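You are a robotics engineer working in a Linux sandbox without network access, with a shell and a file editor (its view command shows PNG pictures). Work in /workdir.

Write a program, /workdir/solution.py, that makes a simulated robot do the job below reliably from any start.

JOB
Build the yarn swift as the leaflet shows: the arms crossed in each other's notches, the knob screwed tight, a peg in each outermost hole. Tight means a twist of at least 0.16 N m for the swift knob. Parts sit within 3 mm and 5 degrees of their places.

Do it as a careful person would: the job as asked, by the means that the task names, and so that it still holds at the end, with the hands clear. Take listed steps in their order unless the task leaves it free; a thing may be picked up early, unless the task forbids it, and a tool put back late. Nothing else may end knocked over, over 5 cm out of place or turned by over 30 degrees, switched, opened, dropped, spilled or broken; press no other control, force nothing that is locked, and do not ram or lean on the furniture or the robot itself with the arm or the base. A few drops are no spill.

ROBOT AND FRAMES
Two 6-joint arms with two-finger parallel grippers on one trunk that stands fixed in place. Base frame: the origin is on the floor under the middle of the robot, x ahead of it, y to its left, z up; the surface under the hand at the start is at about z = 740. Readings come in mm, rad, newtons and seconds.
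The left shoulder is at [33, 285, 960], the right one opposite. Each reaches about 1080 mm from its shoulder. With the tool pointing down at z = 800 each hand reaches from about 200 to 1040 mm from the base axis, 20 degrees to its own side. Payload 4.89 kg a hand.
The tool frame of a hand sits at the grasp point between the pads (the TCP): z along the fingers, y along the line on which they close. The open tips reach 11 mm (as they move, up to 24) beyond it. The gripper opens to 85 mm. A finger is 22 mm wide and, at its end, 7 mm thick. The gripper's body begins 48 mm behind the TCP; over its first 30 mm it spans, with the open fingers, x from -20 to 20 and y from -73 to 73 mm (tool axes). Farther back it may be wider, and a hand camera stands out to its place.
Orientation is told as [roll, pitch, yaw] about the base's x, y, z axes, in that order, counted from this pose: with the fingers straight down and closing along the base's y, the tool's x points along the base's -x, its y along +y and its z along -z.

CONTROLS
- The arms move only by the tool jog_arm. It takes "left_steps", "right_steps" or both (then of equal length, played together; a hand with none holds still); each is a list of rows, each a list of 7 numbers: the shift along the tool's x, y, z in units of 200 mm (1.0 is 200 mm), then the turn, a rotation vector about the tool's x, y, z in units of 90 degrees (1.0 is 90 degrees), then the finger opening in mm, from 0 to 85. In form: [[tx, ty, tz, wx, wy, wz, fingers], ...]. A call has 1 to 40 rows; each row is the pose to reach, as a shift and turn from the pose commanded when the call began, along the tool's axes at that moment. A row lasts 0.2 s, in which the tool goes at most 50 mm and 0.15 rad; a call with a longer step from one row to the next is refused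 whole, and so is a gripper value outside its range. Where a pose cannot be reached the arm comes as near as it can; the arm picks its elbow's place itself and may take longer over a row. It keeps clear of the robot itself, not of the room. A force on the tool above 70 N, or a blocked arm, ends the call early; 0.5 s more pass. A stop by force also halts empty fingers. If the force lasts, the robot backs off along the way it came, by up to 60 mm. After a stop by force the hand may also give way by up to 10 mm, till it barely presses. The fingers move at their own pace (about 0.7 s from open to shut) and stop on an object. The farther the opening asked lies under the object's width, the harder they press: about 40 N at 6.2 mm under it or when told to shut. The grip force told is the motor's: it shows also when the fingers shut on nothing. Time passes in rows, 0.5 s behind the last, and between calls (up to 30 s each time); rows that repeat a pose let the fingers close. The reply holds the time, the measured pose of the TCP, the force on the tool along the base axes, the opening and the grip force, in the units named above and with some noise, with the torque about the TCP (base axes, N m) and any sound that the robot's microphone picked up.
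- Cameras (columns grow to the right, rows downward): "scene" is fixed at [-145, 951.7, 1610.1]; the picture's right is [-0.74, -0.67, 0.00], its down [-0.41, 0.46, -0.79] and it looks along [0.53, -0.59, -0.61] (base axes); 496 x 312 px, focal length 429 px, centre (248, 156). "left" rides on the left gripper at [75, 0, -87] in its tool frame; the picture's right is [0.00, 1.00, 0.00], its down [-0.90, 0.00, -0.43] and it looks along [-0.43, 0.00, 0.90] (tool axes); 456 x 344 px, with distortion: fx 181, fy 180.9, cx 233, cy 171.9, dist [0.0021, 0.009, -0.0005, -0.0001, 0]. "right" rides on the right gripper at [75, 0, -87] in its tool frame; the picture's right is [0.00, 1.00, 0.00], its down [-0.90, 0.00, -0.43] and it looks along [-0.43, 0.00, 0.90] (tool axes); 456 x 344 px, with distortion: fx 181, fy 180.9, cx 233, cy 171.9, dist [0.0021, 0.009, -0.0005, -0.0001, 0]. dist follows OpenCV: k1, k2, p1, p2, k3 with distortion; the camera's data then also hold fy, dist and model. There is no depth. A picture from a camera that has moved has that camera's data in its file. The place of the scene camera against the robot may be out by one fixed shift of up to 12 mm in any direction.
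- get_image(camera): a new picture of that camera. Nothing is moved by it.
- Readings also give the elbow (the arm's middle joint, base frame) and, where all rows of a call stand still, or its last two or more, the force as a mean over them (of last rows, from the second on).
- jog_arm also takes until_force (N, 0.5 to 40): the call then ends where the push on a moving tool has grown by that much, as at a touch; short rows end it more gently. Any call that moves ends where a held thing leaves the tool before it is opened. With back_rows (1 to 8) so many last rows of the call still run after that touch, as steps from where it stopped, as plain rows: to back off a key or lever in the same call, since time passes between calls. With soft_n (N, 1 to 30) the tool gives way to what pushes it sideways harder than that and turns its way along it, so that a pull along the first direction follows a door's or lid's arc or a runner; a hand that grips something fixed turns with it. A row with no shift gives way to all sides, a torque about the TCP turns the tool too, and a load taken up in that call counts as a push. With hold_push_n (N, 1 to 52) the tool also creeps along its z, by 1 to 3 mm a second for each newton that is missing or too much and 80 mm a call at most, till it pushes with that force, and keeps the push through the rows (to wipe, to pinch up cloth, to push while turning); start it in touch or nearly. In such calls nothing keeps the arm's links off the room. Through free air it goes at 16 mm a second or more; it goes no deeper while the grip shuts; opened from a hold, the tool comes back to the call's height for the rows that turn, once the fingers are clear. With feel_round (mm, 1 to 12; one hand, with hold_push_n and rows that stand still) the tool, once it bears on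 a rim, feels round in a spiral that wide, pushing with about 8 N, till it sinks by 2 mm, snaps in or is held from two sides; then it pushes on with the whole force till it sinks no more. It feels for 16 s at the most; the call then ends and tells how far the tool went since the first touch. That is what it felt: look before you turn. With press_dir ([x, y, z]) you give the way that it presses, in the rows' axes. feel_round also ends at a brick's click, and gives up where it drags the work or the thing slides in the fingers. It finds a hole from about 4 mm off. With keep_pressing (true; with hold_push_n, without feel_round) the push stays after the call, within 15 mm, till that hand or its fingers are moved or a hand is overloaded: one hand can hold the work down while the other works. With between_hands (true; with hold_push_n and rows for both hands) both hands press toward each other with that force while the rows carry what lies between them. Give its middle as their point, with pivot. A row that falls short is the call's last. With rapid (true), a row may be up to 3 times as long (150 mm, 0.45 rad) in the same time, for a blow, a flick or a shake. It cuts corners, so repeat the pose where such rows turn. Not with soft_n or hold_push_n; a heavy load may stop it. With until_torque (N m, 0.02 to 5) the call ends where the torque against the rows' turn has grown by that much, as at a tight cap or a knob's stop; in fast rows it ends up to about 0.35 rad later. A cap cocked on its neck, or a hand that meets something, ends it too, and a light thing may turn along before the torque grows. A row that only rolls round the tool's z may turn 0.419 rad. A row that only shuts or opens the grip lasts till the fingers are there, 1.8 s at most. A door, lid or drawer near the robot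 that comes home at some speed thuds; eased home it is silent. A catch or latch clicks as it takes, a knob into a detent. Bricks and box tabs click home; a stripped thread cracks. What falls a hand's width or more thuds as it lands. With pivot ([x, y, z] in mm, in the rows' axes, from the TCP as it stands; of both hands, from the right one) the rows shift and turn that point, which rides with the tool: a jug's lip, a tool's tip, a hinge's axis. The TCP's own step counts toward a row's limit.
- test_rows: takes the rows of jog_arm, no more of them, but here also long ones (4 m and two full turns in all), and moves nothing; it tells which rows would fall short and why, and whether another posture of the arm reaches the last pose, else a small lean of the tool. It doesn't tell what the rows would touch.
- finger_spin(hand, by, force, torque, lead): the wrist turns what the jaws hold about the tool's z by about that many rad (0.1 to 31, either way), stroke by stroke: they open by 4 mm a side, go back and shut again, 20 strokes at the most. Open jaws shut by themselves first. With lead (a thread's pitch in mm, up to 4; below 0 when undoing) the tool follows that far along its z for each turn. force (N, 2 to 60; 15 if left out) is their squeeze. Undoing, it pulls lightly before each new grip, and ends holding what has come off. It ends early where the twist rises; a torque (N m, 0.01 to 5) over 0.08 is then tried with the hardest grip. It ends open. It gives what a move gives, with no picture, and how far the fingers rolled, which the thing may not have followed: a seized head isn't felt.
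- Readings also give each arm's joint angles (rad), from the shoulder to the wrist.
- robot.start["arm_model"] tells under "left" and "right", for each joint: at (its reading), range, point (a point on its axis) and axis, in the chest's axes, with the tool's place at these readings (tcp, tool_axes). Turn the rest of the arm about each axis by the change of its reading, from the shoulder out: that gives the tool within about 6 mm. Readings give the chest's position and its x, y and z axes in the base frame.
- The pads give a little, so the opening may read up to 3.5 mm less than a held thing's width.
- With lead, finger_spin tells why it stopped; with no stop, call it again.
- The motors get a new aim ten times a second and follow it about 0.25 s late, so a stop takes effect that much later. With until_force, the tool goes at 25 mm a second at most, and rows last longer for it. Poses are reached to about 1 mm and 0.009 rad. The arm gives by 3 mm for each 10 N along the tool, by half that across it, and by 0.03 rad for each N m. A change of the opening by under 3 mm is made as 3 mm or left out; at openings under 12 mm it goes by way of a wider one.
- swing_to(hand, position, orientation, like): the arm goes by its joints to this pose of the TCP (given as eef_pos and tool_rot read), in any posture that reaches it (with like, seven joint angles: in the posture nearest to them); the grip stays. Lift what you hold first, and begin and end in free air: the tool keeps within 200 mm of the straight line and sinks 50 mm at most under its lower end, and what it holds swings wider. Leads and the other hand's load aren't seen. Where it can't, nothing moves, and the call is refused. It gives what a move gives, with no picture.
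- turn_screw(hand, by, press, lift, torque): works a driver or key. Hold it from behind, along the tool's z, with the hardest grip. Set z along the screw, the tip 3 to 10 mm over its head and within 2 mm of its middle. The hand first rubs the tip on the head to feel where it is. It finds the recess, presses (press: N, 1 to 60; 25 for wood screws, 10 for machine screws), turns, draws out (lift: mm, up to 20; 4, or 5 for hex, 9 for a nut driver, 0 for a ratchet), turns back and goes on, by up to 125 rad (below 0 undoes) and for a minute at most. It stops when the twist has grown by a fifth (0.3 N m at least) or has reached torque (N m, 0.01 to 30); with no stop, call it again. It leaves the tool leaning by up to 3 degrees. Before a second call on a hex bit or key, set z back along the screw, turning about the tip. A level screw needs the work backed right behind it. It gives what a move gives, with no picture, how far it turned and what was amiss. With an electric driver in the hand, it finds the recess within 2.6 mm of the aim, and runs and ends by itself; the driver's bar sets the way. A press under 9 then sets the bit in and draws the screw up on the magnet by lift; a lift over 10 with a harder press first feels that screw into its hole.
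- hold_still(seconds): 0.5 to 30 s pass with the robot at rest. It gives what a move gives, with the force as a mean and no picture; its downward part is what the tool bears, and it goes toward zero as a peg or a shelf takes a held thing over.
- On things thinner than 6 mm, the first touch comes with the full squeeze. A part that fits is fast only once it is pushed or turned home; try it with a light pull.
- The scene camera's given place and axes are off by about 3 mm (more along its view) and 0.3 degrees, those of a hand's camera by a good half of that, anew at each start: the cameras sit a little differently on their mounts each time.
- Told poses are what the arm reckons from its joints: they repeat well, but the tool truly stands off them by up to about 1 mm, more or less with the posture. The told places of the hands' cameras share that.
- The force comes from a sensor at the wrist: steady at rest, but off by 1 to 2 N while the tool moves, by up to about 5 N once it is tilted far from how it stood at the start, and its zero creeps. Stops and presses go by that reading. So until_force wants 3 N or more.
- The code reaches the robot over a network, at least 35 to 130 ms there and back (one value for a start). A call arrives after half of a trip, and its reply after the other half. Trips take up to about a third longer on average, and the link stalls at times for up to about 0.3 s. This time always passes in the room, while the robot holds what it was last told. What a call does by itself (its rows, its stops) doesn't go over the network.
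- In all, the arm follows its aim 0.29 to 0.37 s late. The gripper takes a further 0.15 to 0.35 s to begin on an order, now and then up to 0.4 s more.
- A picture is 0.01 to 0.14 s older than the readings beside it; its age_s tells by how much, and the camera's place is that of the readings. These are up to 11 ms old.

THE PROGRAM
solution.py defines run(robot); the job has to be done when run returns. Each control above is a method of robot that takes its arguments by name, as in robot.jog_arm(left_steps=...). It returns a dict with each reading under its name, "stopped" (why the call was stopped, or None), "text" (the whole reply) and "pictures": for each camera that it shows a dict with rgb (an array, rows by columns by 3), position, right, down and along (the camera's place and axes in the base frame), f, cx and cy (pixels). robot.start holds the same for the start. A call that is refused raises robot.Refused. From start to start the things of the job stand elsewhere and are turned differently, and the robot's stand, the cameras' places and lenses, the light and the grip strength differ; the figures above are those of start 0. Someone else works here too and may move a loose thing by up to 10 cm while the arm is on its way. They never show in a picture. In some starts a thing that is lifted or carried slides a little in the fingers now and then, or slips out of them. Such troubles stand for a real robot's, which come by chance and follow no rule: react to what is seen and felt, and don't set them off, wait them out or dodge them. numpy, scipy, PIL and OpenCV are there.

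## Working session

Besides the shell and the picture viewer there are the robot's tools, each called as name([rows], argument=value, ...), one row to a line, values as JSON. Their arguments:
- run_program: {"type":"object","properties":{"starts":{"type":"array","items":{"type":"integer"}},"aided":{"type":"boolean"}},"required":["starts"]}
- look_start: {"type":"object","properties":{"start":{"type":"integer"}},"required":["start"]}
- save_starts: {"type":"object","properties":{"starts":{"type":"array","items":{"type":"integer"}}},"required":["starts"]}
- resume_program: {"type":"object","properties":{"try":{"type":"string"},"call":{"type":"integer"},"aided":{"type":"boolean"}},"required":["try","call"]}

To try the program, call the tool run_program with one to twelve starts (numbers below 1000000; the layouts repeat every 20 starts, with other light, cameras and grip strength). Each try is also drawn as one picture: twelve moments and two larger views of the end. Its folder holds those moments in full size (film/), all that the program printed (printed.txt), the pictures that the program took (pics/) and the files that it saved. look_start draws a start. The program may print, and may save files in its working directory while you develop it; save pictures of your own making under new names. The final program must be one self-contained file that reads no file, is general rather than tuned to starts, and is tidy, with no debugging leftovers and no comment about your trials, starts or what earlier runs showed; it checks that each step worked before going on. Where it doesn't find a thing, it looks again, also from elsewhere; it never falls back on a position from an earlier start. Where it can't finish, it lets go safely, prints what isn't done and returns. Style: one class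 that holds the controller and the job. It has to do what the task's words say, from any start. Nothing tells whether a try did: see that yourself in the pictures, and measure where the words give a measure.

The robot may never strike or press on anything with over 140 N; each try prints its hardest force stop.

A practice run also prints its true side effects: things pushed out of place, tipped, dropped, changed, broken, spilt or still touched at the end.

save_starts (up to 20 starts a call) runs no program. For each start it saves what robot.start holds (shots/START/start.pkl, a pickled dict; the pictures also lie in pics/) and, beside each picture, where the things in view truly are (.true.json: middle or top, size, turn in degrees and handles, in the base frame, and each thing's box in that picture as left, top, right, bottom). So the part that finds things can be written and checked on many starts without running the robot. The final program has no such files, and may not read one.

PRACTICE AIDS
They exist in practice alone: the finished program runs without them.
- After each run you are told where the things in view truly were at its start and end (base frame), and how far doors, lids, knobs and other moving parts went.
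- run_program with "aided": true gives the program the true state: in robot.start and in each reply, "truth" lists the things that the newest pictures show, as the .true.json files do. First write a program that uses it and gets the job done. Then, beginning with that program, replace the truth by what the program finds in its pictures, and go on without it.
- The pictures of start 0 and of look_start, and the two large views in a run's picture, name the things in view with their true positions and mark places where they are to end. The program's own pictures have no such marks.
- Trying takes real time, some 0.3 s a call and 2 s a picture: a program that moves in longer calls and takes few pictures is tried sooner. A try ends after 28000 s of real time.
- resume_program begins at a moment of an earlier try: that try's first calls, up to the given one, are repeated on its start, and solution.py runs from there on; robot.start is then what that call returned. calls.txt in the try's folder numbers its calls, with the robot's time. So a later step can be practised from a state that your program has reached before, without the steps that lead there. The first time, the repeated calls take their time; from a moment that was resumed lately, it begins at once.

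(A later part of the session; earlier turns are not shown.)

run_program(starts=[240,242,246,247,258,259,244,248,250,253,255,257], aided=true)

```text
start 240: the program ran to its end; ended at 870 s after 619 calls; force stops 0; side effects: none; picture: runs/035_start240/film.png
truly, at the start (base frame, mm): 
truly, at the end (base frame, mm): swift foot middle [540.0, 119.0, 786.0], turned 74.0 degrees; swift arm middle [540.0, 119.0, 806.0], turned -2.0 degrees; swift arm middle [540.0, 119.0, 806.0], turned 89.0 degrees; brass washer middle [541.0, 119.0, 817.0], turned -113.0 degrees; yarn peg middle [538.0, -40.0, 852.0], turned -106.0 degrees; yarn peg middle [700.0, 115.0, 851.0], turned -107.0 degrees; yarn peg middle [380.0, 123.0, 851.0], turned -12.0 degrees; yarn peg middle [542.0, 279.0, 850.0], turned -167.0 degrees; swift knob middle [540.0, 119.0, 835.0], turned -51.0 degrees
lower the lower is not in the fingers | knob the knob is not in the fingers | peg 2 the peg 2 is not in the fingers | peg 2 the peg 2 has to be laid down first END t 869.5 12

start 242: the program ran to its end; ended at 871 s after 658 calls; force stops 0; side effects: none; picture: runs/035_start242/film.png
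truly, at the start (base frame, mm): 
truly, at the end (base frame, mm): swift foot middle [672.0, -23.0, 786.0], turned 16.0 degrees; bearing bush middle [672.0, -22.0, 791.0], turned 12.0 degrees; swift arm middle [672.0, -22.0, 806.0], turned -101.0 degrees; swift arm middle [672.0, -23.0, 806.0], turned -10.0 degrees; yarn peg middle [643.0, -179.0, 851.0], turned -97.0 degrees; yarn peg middle [829.0, -51.0, 851.0], turned -58.0 degrees; yarn peg middle [514.0, 7.0, 851.0], turned -27.0 degrees; yarn peg middle [701.0, 135.0, 851.0], turned -147.0 degrees; swift knob middle [672.0, -23.0, 835.0], turned 71.0 degrees
foot the foot is not in the fingers | bush the bush is not in the fingers | lower the lower is not in the fingers | lower the lower is not in the fingers | peg 2 the peg 2 is not in the fingers | peg 2 the peg 2 has to be laid down first | peg 2 the peg 2 is not in the fingers END t 870.7 12

start 246: the program ran to its end; ended at 952 s after 1156 calls; force stops 0; side effects: none; picture: runs/035_start246/film.png
truly, at the start (base frame, mm): 
truly, at the end (base frame, mm): swift foot middle [453.0, 68.0, 786.0], turned 116.0 degrees; swift arm middle [452.0, 69.0, 806.0], turned 39.0 degrees; swift arm middle [452.0, 69.0, 806.0], turned 128.0 degrees; brass washer middle [452.0, 68.0, 817.0], turned -38.0 degrees; yarn peg middle [575.0, 171.0, 851.0], turned 116.0 degrees; yarn peg middle [549.0, -58.0, 851.0], turned 28.0 degrees; yarn peg middle [354.0, 196.0, 851.0], turned -107.0 degrees; yarn peg middle [328.0, -33.0, 851.0], turned -65.0 degrees; swift knob middle [453.0, 68.0, 835.0], turned 176.0 degrees
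upper the upper is not in the fingers | washer the washer is not in the fingers | peg 4 the peg 4 is not in the fingers END t 951.8 12

start 247: the program ran to its end; ended at 805 s after 540 calls; force stops 0; side effects: none; picture: runs/035_start247/film.png
truly, at the start (base frame, mm): 
truly, at the end (base frame, mm): swift foot middle [588.0, 71.0, 786.0], turned 66.0 degrees; swift arm middle [589.0, 72.0, 806.0], turned 85.0 degrees; swift arm middle [588.0, 72.0, 806.0], turned -6.0 degrees; brass washer middle [588.0, 72.0, 817.0], turned -81.0 degrees; yarn peg middle [575.0, -88.0, 851.0], turned -88.0 degrees; yarn peg middle [748.0, 56.0, 851.0], turned -73.0 degrees; yarn peg middle [430.0, 87.0, 851.0], turned -90.0 degrees; yarn peg middle [602.0, 231.0, 851.0], turned 10.0 degrees; swift knob middle [588.0, 71.0, 835.0], turned 88.0 degrees
bush the bush is not in the fingers | washer the washer is not in the fingers END t 804.9 12

start 258: the program ran to its end; ended at 1207 s after 766 calls; force stops 0; side effects: none; picture: runs/035_start258/film.png
truly, at the start (base frame, mm): 
truly, at the end (base frame, mm): swift foot middle [657.0, -108.0, 786.0], turned -147.0 degrees; bearing bush middle [658.0, -108.0, 791.0], turned -172.0 degrees; swift arm middle [657.0, -108.0, 806.0], turned 47.0 degrees; swift arm middle [657.0, -108.0, 806.0], turned -42.0 degrees; brass washer middle [657.0, -108.0, 817.0], turned -120.0 degrees; yarn peg middle [549.0, -226.0, 851.0], turned -149.0 degrees; yarn peg middle [777.0, -214.0, 851.0], turned -144.0 degrees; yarn peg middle [538.0, -2.0, 851.0], turned 152.0 degrees; swift knob middle [657.0, -108.0, 835.0], turned -3.0 degrees; fittings board middle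 [432.0, -346.0, 748.0], turned -108.0 degrees
knob the knob is not in the fingers | knob there is no room to grasp the knob | tightening the knob has not gone home | peg 2 the peg 2 is not in the fingers | peg 2 the peg 2 has to be laid down first END t 1207.1 12

start 259: the program ran to its end; ended at 1136 s after 1170 calls; force stops 0; side effects: none; picture: runs/035_start259/film.png
truly, at the start (base frame, mm): 
truly, at the end (base frame, mm): swift foot middle [657.0, -223.0, 786.0], turned 66.0 degrees; swift arm middle [657.0, -224.0, 806.0], turned 70.0 degrees; swift arm middle [657.0, -224.0, 806.0], turned 160.0 degrees; brass washer middle [657.0, -224.0, 817.0], turned 85.0 degrees; yarn peg middle [710.0, -73.0, 851.0], turned 179.0 degrees; yarn peg middle [508.0, -168.0, 851.0], turned 114.0 degrees; yarn peg middle [807.0, -279.0, 851.0], turned 180.0 degrees; yarn peg middle [604.0, -375.0, 851.0], turned 173.0 degrees; swift knob middle [657.0, -223.0, 835.0], turned -80.0 degrees; fittings board middle [461.0, -351.0, 748.0], turned -84.0 degrees
peg 2 the peg 2 is not in the fingers | peg 4 the peg 4 is not in the fingers | peg 4 the peg 4 has to be laid down first | peg 4 the peg 4 has to be laid down first | peg 4 the peg 4 has to be laid down first | peg 1 the peg 1 has to be laid down first | peg 1 the swift is not where it was END t 1135.6 12

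start 244: the program ran to its end; ended at 796 s after 557 calls; force stops 0; side effects: none; picture: runs/035_start244/film.png
truly, at the start (base frame, mm): swift foot middle [645.0, 231.0, 786.0], turned 169.0 degrees; bearing bush middle [750.0, 13.0, 746.0], turned -160.0 degrees; swift arm middle [448.0, 131.0, 749.0], turned 87.0 degrees; swift arm middle [668.0, 381.0, 749.0], turned -7.0 degrees; brass washer middle [507.0, -173.0, 758.0], turned -94.0 degrees; yarn peg middle [764.0, -132.0, 799.0], turned -90.0 degrees; yarn peg middle [763.0, -177.0, 799.0], turned -90.0 degrees; yarn peg middle [763.0, -222.0, 799.0], turned -90.0 degrees; yarn peg middle [763.0, -267.0, 799.0], turned -90.0 degrees; swift knob middle [636.0, -148.0, 754.0], turned 127.0 degrees; leaflet middle [935.0, 38.0, 873.0], turned -86.0 degrees; fittings board middle [507.0, -173.0, 748.0], turned -94.0 degrees; yarn peg block middle [763.0, -200.0, 751.0], turned -90.0 degrees
truly, at the end (base frame, mm): swift foot middle [585.0, 80.0, 786.0], turned 150.0 degrees; swift arm middle [585.0, 80.0, 806.0], turned -2.0 degrees; swift arm middle [585.0, 80.0, 806.0], turned -93.0 degrees; brass washer middle [585.0, 80.0, 817.0], turned -98.0 degrees; yarn peg middle [577.0, -80.0, 851.0], turned -71.0 degrees; yarn peg middle [745.0, 74.0, 851.0], turned -90.0 degrees; yarn peg middle [426.0, 87.0, 851.0], turned -90.0 degrees; yarn peg middle [594.0, 239.0, 851.0], turned -176.0 degrees; swift knob middle [585.0, 80.0, 835.0], turned 127.0 degrees
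bush the bush is not in the fingers | peg 4 the peg 4 is not in the fingers | peg 4 the peg 4 has to be laid down first | peg 4 the peg 4 is not in the fingers END t 796.3 12

start 248: the program ran to its end; ended at 969 s after 764 calls; force stops 0; side effects: none; picture: runs/035_start248/film.png
truly, at the start (base frame, mm): swift foot middle [448.0, 167.0, 786.0], turned 143.0 degrees; bearing bush middle [486.0, -137.0, 746.0], turned 99.0 degrees; swift arm middle [480.0, -40.0, 749.0], turned 7.0 degrees; swift arm middle [473.0, 382.0, 749.0], turned 1.0 degrees; brass washer middle [438.0, -297.0, 758.0], turned -89.0 degrees; yarn peg middle [571.0, -141.0, 799.0], turned -96.0 degrees; yarn peg middle [566.0, -186.0, 799.0], turned -96.0 degrees; yarn peg middle [562.0, -231.0, 799.0], turned -96.0 degrees; yarn peg middle [557.0, -276.0, 799.0], turned -96.0 degrees; swift knob middle [354.0, -183.0, 754.0], turned -59.0 degrees; yarn peg block middle [564.0, -208.0, 751.0], turned -96.0 degrees; fittings board middle [438.0, -297.0, 748.0], turned -89.0 degrees; leaflet middle [804.0, 104.0, 873.0], turned -85.0 degrees
truly, at the end (base frame, mm): swift foot middle [448.0, 167.0, 786.0], turned 143.0 degrees; swift arm middle [447.0, 167.0, 806.0], turned -38.0 degrees; swift arm middle [447.0, 167.0, 806.0], turned -126.0 degrees; brass washer middle [448.0, 167.0, 817.0], turned -149.0 degrees; yarn peg middle [352.0, 39.0, 851.0], turned 19.0 degrees; yarn peg middle [322.0, 267.0, 851.0], turned -136.0 degrees; yarn peg middle [572.0, 68.0, 851.0], turned 177.0 degrees; yarn peg middle [542.0, 296.0, 851.0], turned 142.0 degrees; swift knob middle [448.0, 167.0, 835.0], turned -24.0 degrees; fittings board middle [438.0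, -297.0, 748.0], turned -89.0 degrees
peg 2 the peg 2 is not in the fingers | peg 2 the peg 2 has to be laid down first | peg 4 the peg 4 is not in the fingers | peg 4 the peg 4 has to be laid down first END t 968.5 12

start 250: the program ran to its end; ended at 957 s after 638 calls; force stops 0; side effects: none; picture: runs/035_start250/film.png
truly, at the start (base frame, mm): swift foot middle [747.0, 137.0, 786.0], turned -88.0 degrees; bearing bush middle [478.0, 104.0, 746.0], turned -58.0 degrees; swift arm middle [618.0, 373.0, 749.0], turned 4.0 degrees; swift arm middle [608.0, 510.0, 749.0], turned -20.0 degrees; brass washer middle [495.0, -163.0, 758.0], turned -103.0 degrees; yarn peg middle [720.0, -17.0, 799.0], turned -119.0 degrees; yarn peg middle [698.0, -56.0, 799.0], turned -119.0 degrees; yarn peg middle [675.0, -95.0, 799.0], turned -119.0 degrees; yarn peg middle [653.0, -134.0, 799.0], turned -119.0 degrees; swift knob middle [638.0, -306.0, 754.0], turned -2.0 degrees; fittings board middle [495.0, -163.0, 748.0], turned -103.0 degrees; yarn peg block middle [687.0, -76.0, 751.0], turned -119.0 degrees; leaflet middle [949.0, 222.0, 873.0], turned -93.0 degrees
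truly, at the end (base frame, mm): swift foot middle [597.0, 67.0, 786.0], turned -98.0 degrees; swift arm middle [596.0, 68.0, 806.0], turned 77.0 degrees; swift arm middle [596.0, 68.0, 806.0], turned -13.0 degrees; brass washer middle [596.0, 68.0, 817.0], turned -77.0 degrees; yarn peg middle [561.0, -88.0, 851.0], turned 31.0 degrees; yarn peg middle [752.0, 31.0, 852.0], turned -117.0 degrees; yarn peg middle [440.0, 105.0, 850.0], turned -118.0 degrees; yarn peg middle [633.0, 224.0, 851.0], turned -178.0 degrees; swift knob middle [597.0, 67.0, 835.0], turned 2.0 degrees
washer the washer is not in the fingers | peg 4 the peg 4 is not in the fingers | peg 4 the peg 4 has to be laid down first END t 957.2 12

start 253: the program ran to its end; ended at 687 s after 641 calls; force stops 0; side effects: none; picture: runs/035_start253/film.png
truly, at the start (base frame, mm): swift foot middle [491.0, -3.0, 786.0], turned -74.0 degrees; bearing bush middle [405.0, -177.0, 746.0], turned -39.0 degrees; swift arm middle [458.0, 159.0, 749.0], turned 5.0 degrees; swift arm middle [460.0, 330.0, 749.0], turned 3.0 degrees; brass washer middle [300.0, -316.0, 758.0], turned -92.0 degrees; yarn peg middle [588.0, -355.0, 799.0], turned -117.0 degrees; yarn peg middle [568.0, -395.0, 799.0], turned -117.0 degrees; yarn peg middle [547.0, -435.0, 799.0], turned -117.0 degrees; yarn peg middle [526.0, -475.0, 799.0], turned -117.0 degrees; swift knob middle [318.0, -492.0, 754.0], turned 27.0 degrees; yarn peg block middle [557.0, -415.0, 751.0], turned -117.0 degrees; fittings board middle [300.0, -316.0, 748.0], turned -92.0 degrees; leaflet middle [802.0, -152.0, 873.0], turned -88.0 degrees
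truly, at the end (base frame, mm): swift foot middle [506.0, -72.0, 786.0], turned -76.0 degrees; bearing bush middle [506.0, -72.0, 791.0], turned -84.0 degrees; swift arm middle [506.0, -72.0, 806.0], turned 49.0 degrees; swift arm middle [506.0, -72.0, 806.0], turned -41.0 degrees; yarn peg middle [626.0, -178.0, 851.0], turned -76.0 degrees; yarn peg middle [402.0, -193.0, 851.0], turned 138.0 degrees; yarn peg block middle [557.0, -415.0, 751.0], turned -117.0 degrees; fittings board middle [300.0, -316.0, 748.0], turned -92.0 degrees
bush the bush is not in the fingers | peg 4 the peg 4 is not in the fingers END t 687.0 12

start 255: the program ran to its end; ended at 769 s after 590 calls; force stops 0; side effects: none; picture: runs/035_start255/film.png
truly, at the start (base frame, mm): swift foot middle [489.0, -93.0, 786.0], turned 175.0 degrees; bearing bush middle [399.0, -468.0, 746.0], turned 85.0 degrees; swift arm middle [441.0, 198.0, 749.0], turned 1.0 degrees; swift arm middle [489.0, 293.0, 749.0], turned -5.0 degrees; brass washer middle [354.0, -284.0, 758.0], turned -93.0 degrees; yarn peg middle [486.0, -278.0, 799.0], turned -93.0 degrees; yarn peg middle [483.0, -323.0, 799.0], turned -93.0 degrees; yarn peg middle [480.0, -368.0, 799.0], turned -93.0 degrees; yarn peg middle [478.0, -413.0, 799.0], turned -93.0 degrees; swift knob middle [291.0, -35.0, 754.0], turned -52.0 degrees; yarn peg block middle [482.0, -346.0, 751.0], turned -93.0 degrees; leaflet middle [771.0, 21.0, 873.0], turned -97.0 degrees; fittings board middle [354.0, -284.0, 748.0], turned -93.0 degrees
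truly, at the end (base frame, mm): swift foot middle [496.0, -109.0, 786.0], turned 140.0 degrees; bearing bush middle [496.0, -108.0, 791.0], turned 76.0 degrees; swift arm middle [495.0, -109.0, 806.0], turned 13.0 degrees; swift arm middle [495.0, -109.0, 806.0], turned -78.0 degrees; brass washer middle [496.0, -109.0, 817.0], turned -136.0 degrees; yarn peg middle [528.0, -266.0, 850.0], turned -108.0 degrees; yarn peg middle [340.0, -147.0, 851.0], turned -81.0 degrees; yarn peg middle [651.0, -72.0, 851.0], turned 26.0 degrees; yarn peg middle [462.0, 47.0, 852.0], turned 177.0 degrees; swift knob middle [496.0, -109.0, 835.0], turned -47.0 degrees; yarn peg block middle [482.0, -346.0, 751.0], turned -93.0 degrees; fittings board middle [354.0, -284.0, 748.0], turned -93.0 degrees
knob the knob is not in the fingers | peg 2 the peg 2 is not in the fingers | peg 2 the peg 2 has to be laid down first END t 768.8 12

start 257: the program ran to its end; ended at 728 s after 682 calls; force stops 0; side effects: none; picture: runs/035_start257/film.png
truly, at the start (base frame, mm): swift foot middle [588.0, 116.0, 786.0], turned -50.0 degrees; bearing bush middle [715.0, -338.0, 746.0], turned -54.0 degrees; swift arm middle [399.0, 42.0, 749.0], turned 84.0 degrees; swift arm middle [605.0, 327.0, 749.0], turned 24.0 degrees; brass washer middle [425.0, -284.0, 758.0], turned -91.0 degrees; yarn peg middle [615.0, -249.0, 799.0], turned -94.0 degrees; yarn peg middle [612.0, -294.0, 799.0], turned -94.0 degrees; yarn peg middle [609.0, -339.0, 799.0], turned -94.0 degrees; yarn peg middle [606.0, -384.0, 799.0], turned -94.0 degrees; swift knob middle [542.0, -112.0, 754.0], turned 36.0 degrees; yarn peg block middle [610.0, -317.0, 751.0], turned -94.0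 degrees; fittings board middle [425.0, -284.0, 748.0], turned -91.0 degrees; leaflet middle [888.0, -50.0, 873.0], turned -98.0 degrees
truly, at the end (base frame, mm): swift foot middle [538.0, 127.0, 786.0], turned -68.0 degrees; swift arm middle [538.0, 126.0, 806.0], turned 2.0 degrees; swift arm middle [538.0, 127.0, 806.0], turned 92.0 degrees; brass washer middle [538.0, 127.0, 817.0], turned 155.0 degrees; yarn peg middle [542.0, -34.0, 851.0], turned -94.0 degrees; yarn peg middle [698.0, 133.0, 851.0], turned -79.0 degrees; yarn peg middle [378.0, 119.0, 851.0], turned -103.0 degrees; yarn peg middle [534.0, 287.0, 851.0], turned -159.0 degrees; swift knob middle [538.0, 127.0, 835.0], turned 10.0 degrees; fittings board middle [425.0, -284.0, 748.0], turned -91.0 degrees
washer the washer is not in the fingers | peg 2 the peg 2 is not in the fingers END t 728.4 12
```

```bash
cd /workdir && grep -A22 -- "-- tightening" runs/035_start258/log.txt | grep -v "^  !!\|foot seen" | sed 's/v[0-9]*[lr]c[0-9]* //g' | cut -c1-150 | head -32; echo ======; grep -n "^--\|SETB\|plan\|turn cross\|pegs counted\|identified\|!!" runs/035_start259/log.txt | sed 's/shares \[[^]]*\] //g; s/v[0-9]*[lr]c[0-9]* //g' | cut -c1-130 | sed -n '1,4p;16,70p'
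```

```text
-- tightening t 372.5 call 348
spin 8.4 [657.6, -107.6, 864.4] [-0.002, 0.002, -2.119] 
spin 16.8 [657.6, -108.9, 861.8] [-0.009, -0.004, -1.091] 
spin 25.2 [659.1, -108.8, 860.3] [0.007, 0.0, -0.074] 
spin 33.6 [658.6, -109.3, 858.6] [-0.009, 0.003, -2.19] 
spin 37.8 [658.3, -108.4, 857.0] [-0.005, 0.003, -0.087] 
spin 42.0 [656.8, -107.8, 856.4] [0.0, -0.007, -1.135] 
spin 43.0 [658.6, -107.9, 853.5] [0.008, -0.005, 0.966] the grip shut on nothing
knob sits [-0.1 -0.3 -0.7] 0.0 0.17
knob sits [ 0.4 -1.4  1.8] 0.1 0.18
knob sits [-0.6 -1.5  0.3] 0.2 0.17
knob sits [-0.2 -1.2 -2.8] 0.1 0.18
SETBACK tightening the knob has not gone home
-- knob t 616.9 call 380
knob sits [-0.1  0.3 -0. ] 0.0 0.12
knob sits [-0.9 -1.2 -1.1] 0.1 0.18
--
-- tightening t 673.0 call 432
spin 8.4 [657.8, -108.5, 862.9] [0.003, -0.008, -2.114] 
spin 16.8 [657.6, -108.3, 861.0] [0.007, 0.002, -1.091] 
spin 25.2 [657.3, -107.9, 858.5] [-0.016, -0.005, -0.063] 
spin 33.6 [657.8, -108.3, 857.9] [-0.007, 0.002, -2.182] 
spin 36.9 [657.6, -108.3, 857.5] [-0.007, -0.002, -0.035] the twist at the wrist rose to the torque asked for
knob sits [-0.  -0.2 -0.2] 0.0 0.87
upper seen [ 0.5  0.2 -0. ] -1.5 0.97
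-- peg 1 t 872.6 call 450
turn cross 0.0 3.0 3.0
grasp [ 647. -400.  822.] -1.57 -0.0 20.4 block measured [ 652.3 -332.7  740. ] 0.95
grasp [ 650. -400.  822.] -1.57 -0.0 20.7 block measured [ 652.5 -331.9  740. ] 0.88
draw out [0. 0. 0.]
peg 1 in hand [-0.2  0.2 -0.8] 0.77 [-0.9  0.2  0.9] [-1.  0.] 0.82
lower seen [0.9 0.2 0.1] -0.0 0.99
======
1:-- foot t 0.0 call 0
4:plan [588. -48.] [588. -48.] 75.0 0.0
7:plan [588. -48.] [588. -48.] 75.0 0.0
8:-- bush t 82.6 call 66
92:SETBACK peg 2 the peg 2 is not in the fingers
93:-- peg 2 t 482.7 call 253
96:pegs counted 1
99:peg 2 identified [ 661.2 -309.5  747.4] [-0.94 -0.34  0.02] 0.92
100:turn cross 0.0 3.0 3.0
113:-- peg 3 t 548.3 call 313
114:turn cross 0.0 3.0 3.0
127:-- peg 4 t 576.8 call 338
128:turn cross 0.0 3.0 3.0
133:SETBACK peg 4 the peg 4 is not in the fingers
134:-- peg 4 t 598.5 call 354
137:pegs counted 3
140:peg 4 identified [ 649.4 -298.2  747.2] [-0.83  0.56  0.02] 0.99
141:turn cross 0.0 3.0 3.0
143:grasp [ 600. -265.  766.] -0.6 -1.55 20.6 turn cross 0.0 -11.9 -11.9
146:SETBACK peg 4 the peg 4 has to be laid down first
147:-- peg 4 t 656.6 call 448
150:pegs counted 3
153:peg 4 identified [485.4  99.  747. ] [0.53 0.85 0.02] 0.97
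154:turn cross 0.0 3.0 3.0
156:grasp [504. 129. 766.] 1.01 0.75 35.2 turn cross 0.0 -8.8 -8.8
159:SETBACK peg 4 the peg 4 has to be laid down first
160:-- peg 4 t 748.5 call 591
163:pegs counted 3
166:peg 4 identified [422.5 154.2 746.5] [0.88 0.48 0.02] 0.99
167:turn cross 0.0 3.0 3.0
169:grasp [469. 180. 766.] 0.5 0.75 52.8 turn cross 0.0 -8.2 -8.2
172:SETBACK peg 4 the peg 4 has to be laid down first
173:-- peg 4 t 836.6 call 748
176:pegs counted 0
177:-- peg 1 t 845.0 call 757
180:pegs counted 0
183:peg 1 identified [423.  154.8 746.5] [0.88 0.47 0.02] 0.98
184:turn cross 0.0 3.0 3.0
186:grasp [470. 180. 766.] 0.49 0.75 12.0 turn cross 0.0 -10.0 -10.0
189:SETBACK peg 1 the peg 1 has to be laid down first
190:-- peg 1 t 917.6 call 919
194:SETBACK peg 1 the swift is not where it was
195:-- peg 1 t 955.2 call 975
197:foot identified [ 656.4 -223.4  740. ] [ 0. -0.  1.] 0.82
200:pegs counted 3
201:-- peg 4 t 989.7 call 1008
204:pegs counted 3
207:peg 4 identified [ 543.5 -536.3  746.9] [0.87 0.49 0.02] 0.98
208:turn cross 0.0 3.0 3.0
210:grasp [ 596. -507.  766.] 0.51 1.55 66.0 turn cross -0.6 -11.0 -7.5
233:-- last look t 1118.9 call 1155
236:pegs counted 4
```

```bash
cd /workdir; ls; cat mk.sh; wc -l src/*.py; sed -n 150,205p runs/035_start259/log.txt | cut -c1-220
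```

```text
__pycache__
dev
mk.sh
pics
runs
shots
solution.py
src
start0
#!/bin/sh
cd /workdir
if [ "$1" = dev ]; then
  cat src/a_head.py src/b_shapes.py src/c_job.py > solution.py
  [ -n "$2" ] && echo "_DROP = lambda rng: $2" >> solution.py
  cat dev/hook.py >> solution.py
else
  cat src/a_head.py src/b_shapes.py src/c_job.py | grep -v '  #D$' > solution.py
fi
python3 -m py_compile solution.py && wc -l solution.py
  315 src/a_head.py
  188 src/b_shapes.py
 1169 src/c_job.py
 1672 total
shares [1. 1. 1.] shares [1. 1.] shares [1. 1. 1.] shares [0. 0.] pegs counted 3
v84lc473 v85lc477 upper seen [ 0.6  0.  -0.2] 0.1 0.97
stage near peg 4 searched [515. 147. 740.] 0.92
v86lc481 v87lc485 v88lc489 peg 4 identified [485.4  99.  747. ] [0.53 0.85 0.02] 0.97
turn cross 0.0 3.0 3.0
grasp [503. 127. 766.] 1.01 0.75 34.9 v89rc530 peg 4 measured [486.5 100.5 747. ] 0.99
grasp [504. 129. 766.] 1.01 0.75 35.2 turn cross 0.0 -8.8 -8.8
v90rc586 peg 4 measured [486.4 100.5 747. ] 1.0
draw out [0. 0. 0.]
SETBACK peg 4 the peg 4 has to be laid down first
-- peg 4 t 748.5 call 591
v91rc619 v92rc623 v93rc627 v94rc628 foot seen [586.7 -48.1] 1.0
upper seen [ 0.6 -0.2 -0.1] 0.0 1.0
shares [1. 1. 1.] shares [1. 1.] shares [1. 1. 1.] shares [0. 0.] pegs counted 3
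v95lc634 v96lc638 upper seen [ 0.7  0.4 -0. ] 0.0 0.89
stage near peg 4 searched [474. 183. 740.] 0.95
v97lc642 v98lc646 v99lc650 peg 4 identified [422.5 154.2 746.5] [0.88 0.48 0.02] 0.99
turn cross 0.0 3.0 3.0
grasp [468. 179. 766.] 0.5 0.75 52.5 v100rc689 peg 4 measured [424.2 155.2 746.5] 0.98
grasp [469. 180. 766.] 0.5 0.75 52.8 turn cross 0.0 -8.2 -8.2
v101rc743 peg 4 measured [423.9 154.6 746.5] 1.0
draw out [0. 0. 0.]
SETBACK peg 4 the peg 4 has to be laid down first
-- peg 4 t 836.6 call 748
v102rc757 foot seen [588.7 -47.2] 1.0
upper seen [ 0.6  0.1 -0.1] 0.6 1.0
shares [] shares [] shares [] shares [] pegs counted 0
-- peg 1 t 845.0 call 757
v103rc761 foot seen [588.8 -47.3] 1.0
upper seen [ 0.6  0.1 -0.2] 0.0 0.78
shares [] shares [] shares [] shares [] pegs counted 0
v104lc800 v105lc804 upper seen [-0.2 -0.4 -0.1] 42.5 0.77
stage near peg 1 searched [472. 182. 740.] 0.93
v106lc808 v107lc812 v108lc816 peg 1 identified [423.  154.8 746.5] [0.88 0.47 0.02] 0.98
turn cross 0.0 3.0 3.0
grasp [468. 179. 766.] 0.49 0.75 11.7 v109rc859 peg 1 measured [424.7 155.7 746.5] 0.99
grasp [470. 180. 766.] 0.49 0.75 12.0 turn cross 0.0 -10.0 -10.0
v110rc914 peg 1 measured [424.4 155.4 746.5] 1.0
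draw out [0. 0. 0.]
SETBACK peg 1 the peg 1 has to be laid down first
-- peg 1 t 917.6 call 919
v111rc960 v112rc964 v113rc968 v114rc969 foot seen [588.  -47.4] 0.03
v115rc971 foot seen [ 655.8 -197.8] 0.04
v116rc973 foot seen [ 654.6 -216. ] 0.21
v117rc975 SETBACK peg 1 the swift is not where it was
-- peg 1 t 955.2 call 975
v118rc979 v119rc983 stage near foot searched [ 655. -224.  740.] 0.5
v120rc987 v121rc991 v122rc995 foot identified [ 656.4 -223.4  740. ] [ 0. -0.  1.] 0.82
v123rc999 v124rc1003 v125rc1007 v126rc1008 foot seen [ 656.  -223.4] 0.77
upper seen [ 0.6 -0.1 -0.1] -15.1 0.84
shares [0. 0.] shares [1. 1.] shares [1. 1. 1.] shares [1. 1. 1.] pegs counted 3
-- peg 4 t 989.7 call 1008
v127rc1012 v128rc1016 v129rc1020 v130rc1021 foot seen [ 655.9 -223.2] 1.0
upper seen [ 0.6 -0.1 -0.1] 0.1 1.0
shares [1. 1.] shares [1. 1. 1.] shares [1. 1. 1.] shares [0. 0.] pegs counted 3
v131lc1027 v132lc1031 stage near peg 4 searched [631. -85. 758.] 0.0
```

```bash
cd /workdir; cat src/a_head.py
```

```text
"""Builds the yarn swift: foot, bush, two crossed arms, washer, knob and four pegs.

Things are found by their colours in the hand cameras' pictures and measured by fitting their
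outlines. Each part is lowered onto its seat by touch and checked in a picture afterwards.

Lengths are mm, angles rad. A pose is a 4 x 4 matrix in the base frame; a thing's own
origin is the middle of its underside. The "lower" arm has its notch up, the "upper" one down.
"""
from contextlib import suppress
from itertools import product
from types import SimpleNamespace as Record

import cv2
import numpy as np
from scipy.spatial import ConvexHull, cKDTree
from scipy.spatial.transform import Rotation

TABLE = 740.0
UP = np.array([0.0, 0.0, 1.0])
DOWN = np.diag([-1.0, 1.0, -1.0, 1.0])

# Lightness, redness and greenness against the table top, each as (low, high).
COLOURS = {
    "table": ((-0.4, 0.4), (-0.1, 0.08), (-0.03, 0.03)),
    "green": ((-1.6, -0.35), (-0.45, 0.05), (0.08, 0.4)),
    "white": ((0.1, 1.2), (0.12, 0.4), (-0.05, 0.03)),
    "grey": ((-1.0, 1.2), (0.14, 0.4), (-0.05, 0.03)),
    "beech": ((-0.6, 0.6), (0.55, 1.2), (0.015, 0.14)),
    "brass": ((-1.5, 0.7), (0.65, 2.0), (0.14, 0.5)),
    "black": ((-2.2, -0.45), (0.11, 0.35), (-0.07, 0.01)),
    "red": ((-2.0, -0.3), (0.55, 1.5), (-0.4, -0.1)),
    "brown": ((-1.6, -0.25), (0.45, 1.2), (-0.1, 0.0)),
    "paper": ((-0.35, 0.6), (0.17, 0.45), (-0.05, 0.03)),
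}
COLOUR_SLACK = np.array([0.15, 0.07, 0.03], np.float32)


# ---------------------------------------------------------------- geometry

def pose_of(position=(0, 0, 0), turn=(0, 0, 0)):
    """A pose from a position and a rotation vector."""
    pose = np.eye(4)
    pose[:3, :3], pose[:3, 3] = Rotation.from_rotvec(turn).as_matrix(), position
    return pose


def level(x, y, z, yaw=0.0):
    """A pose that is turned about the vertical only."""
    return pose_of((x, y, z), (0, 0, yaw))


def place(pose, points):
    """Points given in the frame of a pose, in the frame that the pose is given in."""
    return np.asarray(points, float) @ pose[:3, :3].T + pose[:3, 3]


def inverse(pose):
    return np.linalg.inv(pose)


def turn_of(pose):
    return Rotation.from_matrix(pose[:3, :3]).as_rotvec()


def yaw_of(pose):
    return np.arctan2(-pose[0, 1], pose[1, 1])


def tilt_of(pose):
    return np.arccos(np.clip(pose[2, 2], -1, 1))


def wrapped(angle, period=2 * np.pi):
    return (angle + period / 2) % period - period / 2


def ring(radius, z=0.0, x=0.0, count=48):
    angle = np.arange(count) * 2 * np.pi / count
    return np.c_[x + radius * np.cos(angle), radius * np.sin(angle), np.full(count, z)]


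def lathe(*profile):
    """A convex round piece from its (radius, height) corners."""
    return np.vstack([ring(radius, z) for radius, z in profile])


def lattice(xs, ys, zs):
    return np.stack(np.meshgrid(xs, ys, zs, indexing="ij"), -1).reshape(-1, 3).astype(float)


def fingertip(opening):
    """How far the finger tips reach beyond the TCP."""
    return np.sqrt(57.15 ** 2 - (opening / 2 - 6) ** 2) - 32.15


def gripper_boxes(opening):
    """Boxes that hold the gripper, as ranges along the tool's x, y and z."""
    half, tip, body = opening / 2, fingertip(opening), 63 + opening / 8.5
    boxes = [(-20, 20, -body, body, -78, -48), (-38, 38, -66, 66, -150, -66),
             (38, 100, -25, 25, -125, -70), (-65, 65, -65, 65, -400, -150)]
    for side in (-1, 1):
        for x, out, near, far in ((11, 8, 0, 10), (11, 15, 10, 36), (20, 33, 36, 70)):
            boxes.append((-x, x, *sorted((side * half, side * (half + out))), tip - far, tip - near))
    return np.array(boxes, float).reshape(-1, 3, 2)


# ---------------------------------------------------------------- pictures

def project(view, points):
    """The pixels at which points appear."""
    q = (np.asarray(points, float) - view.camera[:3, 3]) @ view.camera[:3, :3]
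    depth = np.maximum(q[..., 2], 1.0)
    x, y = np.clip(q[..., 0] / depth, -2.5, 2.5), np.clip(q[..., 1] / depth, -2.5, 2.5)
    k1, k2, p1, p2, k3 = view.dist
    r2 = x * x + y * y
    radial = 1 + r2 * (k1 + r2 * (k2 + r2 * k3))
    u = x * radial + 2 * p1 * x * y + p2 * (r2 + 2 * x * x)
    v = y * radial + p1 * (r2 + 2 * y * y) + 2 * p2 * x * y
    return np.stack([u, v], -1) * view.focal + view.centre


def sample(image, pixels):
    flat = np.asarray(pixels, np.float32).reshape(len(pixels), -1, 2)
    values = cv2.remap(image, flat[..., 0], flat[..., 1], cv2.INTER_LINEAR)
    return values.reshape(pixels.shape[:-1] + image.shape[2:])


def masked(view, pieces, pose):
    """The view without what lies behind these convex pieces."""
    clear = view.clear.copy()
    for piece in pieces:
        hull = cv2.convexHull(np.round(project(view, place(pose, piece))).astype(np.int32))
        cv2.fillConvexPoly(clear, hull, 0.0)
        cv2.polylines(clear, [hull], True, 0.0, 2)
    return Record(**{**vars(view), "clear": clear})


def camera_pose(picture):
    pose = np.eye(4)
    left, _, right = np.linalg.svd(np.array([picture["right"], picture["down"], picture["along"]]).T)
    pose[:3, :3], pose[:3, 3] = left @ right, picture["position"]
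    return pose


def make_view(picture, tool, mount, opening):
    """A picture with its camera, the gripper masked, and colours told against the table's."""
    rgb = picture["rgb"].astype(np.float32)
    view = Record(rgb=cv2.GaussianBlur(rgb, (0, 0), 0.6), tool=tool, camera=tool @ mount,
                  focal=np.array([picture["f"], picture.get("fy", picture["f"])]),
                  centre=np.array([picture["cx"], picture["cy"]]),
                  dist=np.array(picture.get("dist", np.zeros(5))),
                  clear=np.zeros(rgb.shape[:2], np.float32))
    view.clear[2:-2, 2:-2] = 1
    boxes = [lattice(*box) for box in gripper_boxes(opening)]
    links = [np.vstack([knuckle, lattice((-20, 20), [side * 73], [-55])])
             for side, knuckle in ((-1, boxes[6]), (1, boxes[9]))]
    view = masked(view, [boxes[0], *boxes[4:], *links], tool)
    red, green, blue = cv2.split(np.log(cv2.GaussianBlur(rgb, (0, 0), 0.8) + 4))
    colour = np.dstack([(red + green + blue) / 3, red - blue, green - (red + blue) / 2])
    seen = colour[::2, ::2][view.clear[::2, ::2] > 0]
    seen = seen[seen[:, 0] > np.percentile(seen[:, 0], 35)]
    view.colour = colour - np.median(seen[seen[:, 1] < np.percentile(seen[:, 1], 35)], axis=0)
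    return view


def likeness(colour, name):
    """From 0 to 1, how well colours agree with a named one."""
    low, high = np.array(COLOURS[name], np.float32).T
    excess = np.maximum(low - colour, colour - high).clip(0) / COLOUR_SLACK
    return np.exp(-(excess ** 2).sum(-1))


def chart(views, colour, z, xs, ys):
    """A map of a colour at one height, fused from the views, and where it was seen."""
    points = lattice(xs, ys, [z]).reshape(len(xs), len(ys), 3)
    total, weight = np.zeros((2, len(xs), len(ys)), np.float32)
    for view in views:
        pixels = project(view, points)
        nearness = (300 / np.linalg.norm(points - view.camera[:3, 3], axis=-1)) ** 4
        share = sample(view.clear, pixels) * nearness
        total += share * sample(likeness(view.colour, colour), pixels)
        weight += share
    return total / np.maximum(weight, 1e-6), (weight > 1e-3).astype(np.float32)


def match(views, pattern, yaws, middle, span, z, cell=2.0):
    """Scores each place and yaw round a middle for a pattern of coloured spots.

    A pattern lists (colour, weight, spots), the spots of one entry lying at one height.
    """
    pad = int(max(np.linalg.norm(spots[:, :2], axis=1).max() for _, _, spots in pattern) / cell) + 2
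    counts = (np.ones(2) * span / cell).astype(int)
    xs, ys = (at + cell * np.arange(-n - pad, n + pad + 1) for at, n in zip(middle, counts))
    charts = {key: chart(views, key[0], z + key[1], xs, ys)
              for key in {(colour, spots[0, 2]) for colour, _, spots in pattern}}
    scores = np.zeros((len(yaws), 2 * counts[0] + 1, 2 * counts[1] + 1), np.float32)
    for score, yaw in zip(scores, yaws):
        for colour, weight, spots in pattern:
            kernel = np.zeros((2 * pad + 1, 2 * pad + 1), np.float32)
            cells = np.round(place(level(0, 0, 0, yaw), spots)[:, :2] / cell).astype(int) + pad
            np.add.at(kernel, tuple(cells.T), 1 / len(spots))
            found, seen = (cv2.matchTemplate(layer, kernel, cv2.TM_CCORR) for layer in charts[colour, spots[0, 2]])
            score += weight * found / np.maximum(seen, 0.6)
    best = scores.argmax(0)
    return Record(score=scores.max(0), yaw=np.asarray(yaws)[best], places=lattice(xs[pad:-pad], ys[pad:-pad], [z]))


def outline(view, shape, pose):
    """Points on a thing's silhouette, rims and holes (own frame), their pixels and outward directions."""
    eye = view.camera[:3, 3]

    def flat(points):
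        ray = place(pose, points) - eye
        return (200 * ray[:, :2] / np.maximum(-ray[:, 2:], 5)).astype(np.float32)

    def around(points):
        return points[cv2.convexHull(flat(points), returnPoints=False)[:, 0]]

    def walk(loop, spacing):
        closed = np.vstack([loop, loop[:1]])
        run = np.r_[0, np.cumsum(np.linalg.norm(np.diff(closed, axis=0), axis=1))]
        marks = np.arange(0.5, run[-1] - 0.5, spacing)[:, None] + (0, 0.3)
        return np.stack([np.interp(marks, run, axis) for axis in closed.T], -1)

    def depth(steps, loop):
        hull = flat(loop)
        return np.array([cv2.pointPolygonTest(hull, spot, True) for spot in flat(steps[:, 0]).tolist()])

    bodies, found = [around(piece) for piece in shape.pieces], []
    for body in bodies:
        steps = walk(body, shape.spacing)
        found.append(steps[np.all([depth(steps, other) < (9 if other is body else -1) for other in bodies], axis=0)])
    for rim in shape.rims:
        steps = walk(around(rim), shape.spacing)
        found.append(steps[depth(steps, bodies[0]) > 3])
    sight = place(inverse(pose), eye) - shape.middle
    for ends in shape.holes if abs(pose[2, 2]) > 0.5 and abs(sight[2]) > 0.4 * np.hypot(*sight[1:]) else ():
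        far, near = ends if sight[2] > 0 else ends[::-1]
        steps = walk(around(far)[::-1], 1.2)
        found += [walk(around(near)[::-1], 1.2), steps[depth(steps, around(near)) > 2]]
    points, ahead = np.vstack(found).transpose(1, 0, 2)
    pixels = project(view, place(pose, points))
    along = project(view, place(pose, ahead)) - pixels
    normals = np.c_[-along[:, 1], along[:, 0]] / np.maximum(np.linalg.norm(along, axis=1, keepdims=True), 1e-9)
    usable = np.minimum(sample(view.clear, pixels + 2 * normals), sample(view.clear, pixels - 2 * normals)) > 0.99
    return points[usable], pixels[usable], normals[usable]


def find_edges(view, shape, pose, reach):
    """Looks across the expected outline, up to `reach` pixels, for the thing's true edge."""
    points, pixels, normals = outline(view, shape, pose)
    if not len(points):
        return Record(view=view, points=points, pixels=pixels, normals=normals, weight=np.zeros(0))
    steps = np.arange(-reach - 2, reach + 2.1, 0.5)
    line = pixels[:, None] + steps[None, :, None] * normals[:, None]
    aside = np.c_[-normals[:, 1], normals[:, 0]][:, None]
    rgb, colour = (sum(sample(image, line + k * aside) for k in (-0.8, 0, 0.8)) / 3
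                   for image in (view.rgb, view.colour))
    own = np.max([likeness(colour, name) for name in shape.colours], axis=0)
    contrast = np.linalg.norm((colour[:, 6:-2] - colour[:, 2:-6]) * (1, 1.5, 2), axis=-1)
    merit = contrast * (0.25 + own[:, :-8]) * (1.4 - own[:, 8:]) * sample(view.clear, line)[:, 4:-4]
    merit *= 1 - 0.3 * (steps[4:-4] / reach) ** 2
    rows, at = np.arange(len(points)), merit.argmax(1) + 4
    change = rgb[rows, at + 3] - rgb[rows, at - 3]
    slope = np.einsum("nsc,nc->ns", np.gradient(rgb, axis=1), change).clip(0) ** 3
    slope *= np.abs(np.arange(len(steps)) - at[:, None]) <= 4
    offset = (slope * steps).sum(1) / np.maximum(slope.sum(1), 1e-9)
    return Record(view=view, points=points, pixels=pixels + offset[:, None] * normals, normals=normals,
                  weight=np.clip(merit.max(1) / 0.15, 0, 1))


def misses(edges, pose):
    """How far, in pixels, the edges that were found lie outside the outline at this pose."""
    return ((edges.pixels - project(edges.view, place(pose, edges.points))) * edges.normals).sum(1)


def solve(residuals, weight, spread, guess, tolerance):
    """Robust least squares; `spread` says how far from zero each unknown is likely to be."""
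    for _ in range(6):
        now = residuals(guess)
        slopes = np.stack([(residuals(guess + 1e-3 * step) - now) * 1e3 for step in np.diag(spread)], -1)
        trust = weight / (1 + (now / tolerance) ** 2) ** 2
        normal = slopes.T @ (trust[:, None] * slopes) + np.eye(len(spread))
        guess = guess - spread * np.linalg.solve(normal, slopes.T @ (trust * now) + guess / spread)
    return guess


def fit(views, shape, pose, spread, reach=5, frame=None):
    """Moves a thing's outline onto its edges in pictures.

    `spread` holds the likely shifts and turns along the axes of `frame`, which also is their
    pivot. Gives the pose and its quality, the share of the visible outline that lies on edges.
    """
    frame = level(*place(pose, shape.middle)) if frame is None else frame
    spread = np.maximum(np.r_[spread, 0.3], 1e-6)
    local = inverse(frame) @ pose

    def moved(change):
        return frame @ pose_of(change[:3], change[3:6]) @ local

    def residuals(change):
        return np.concatenate([misses(edge, moved(change)) for edge in edges]) - change[6]

    change = np.zeros(7)
    for span, tolerance in ((reach, reach / 2), (2, 1.2), (1.5, 0.7)):
        edges = [find_edges(view, shape, moved(change), span) for view in views]
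        weight = np.concatenate([edge.weight for edge in edges])
        if len(weight) < 12:
            return Record(pose=pose, quality=0.0)
        change = solve(residuals, weight, spread, change, tolerance)
    return Record(pose=moved(change), quality=float(np.mean(weight * (np.abs(residuals(change)) < 0.7))))


def best_fit(views, shape, poses, *options):
    return max((fit(views, shape, pose, *options) for pose in poses), key=lambda found: found.quality)
```

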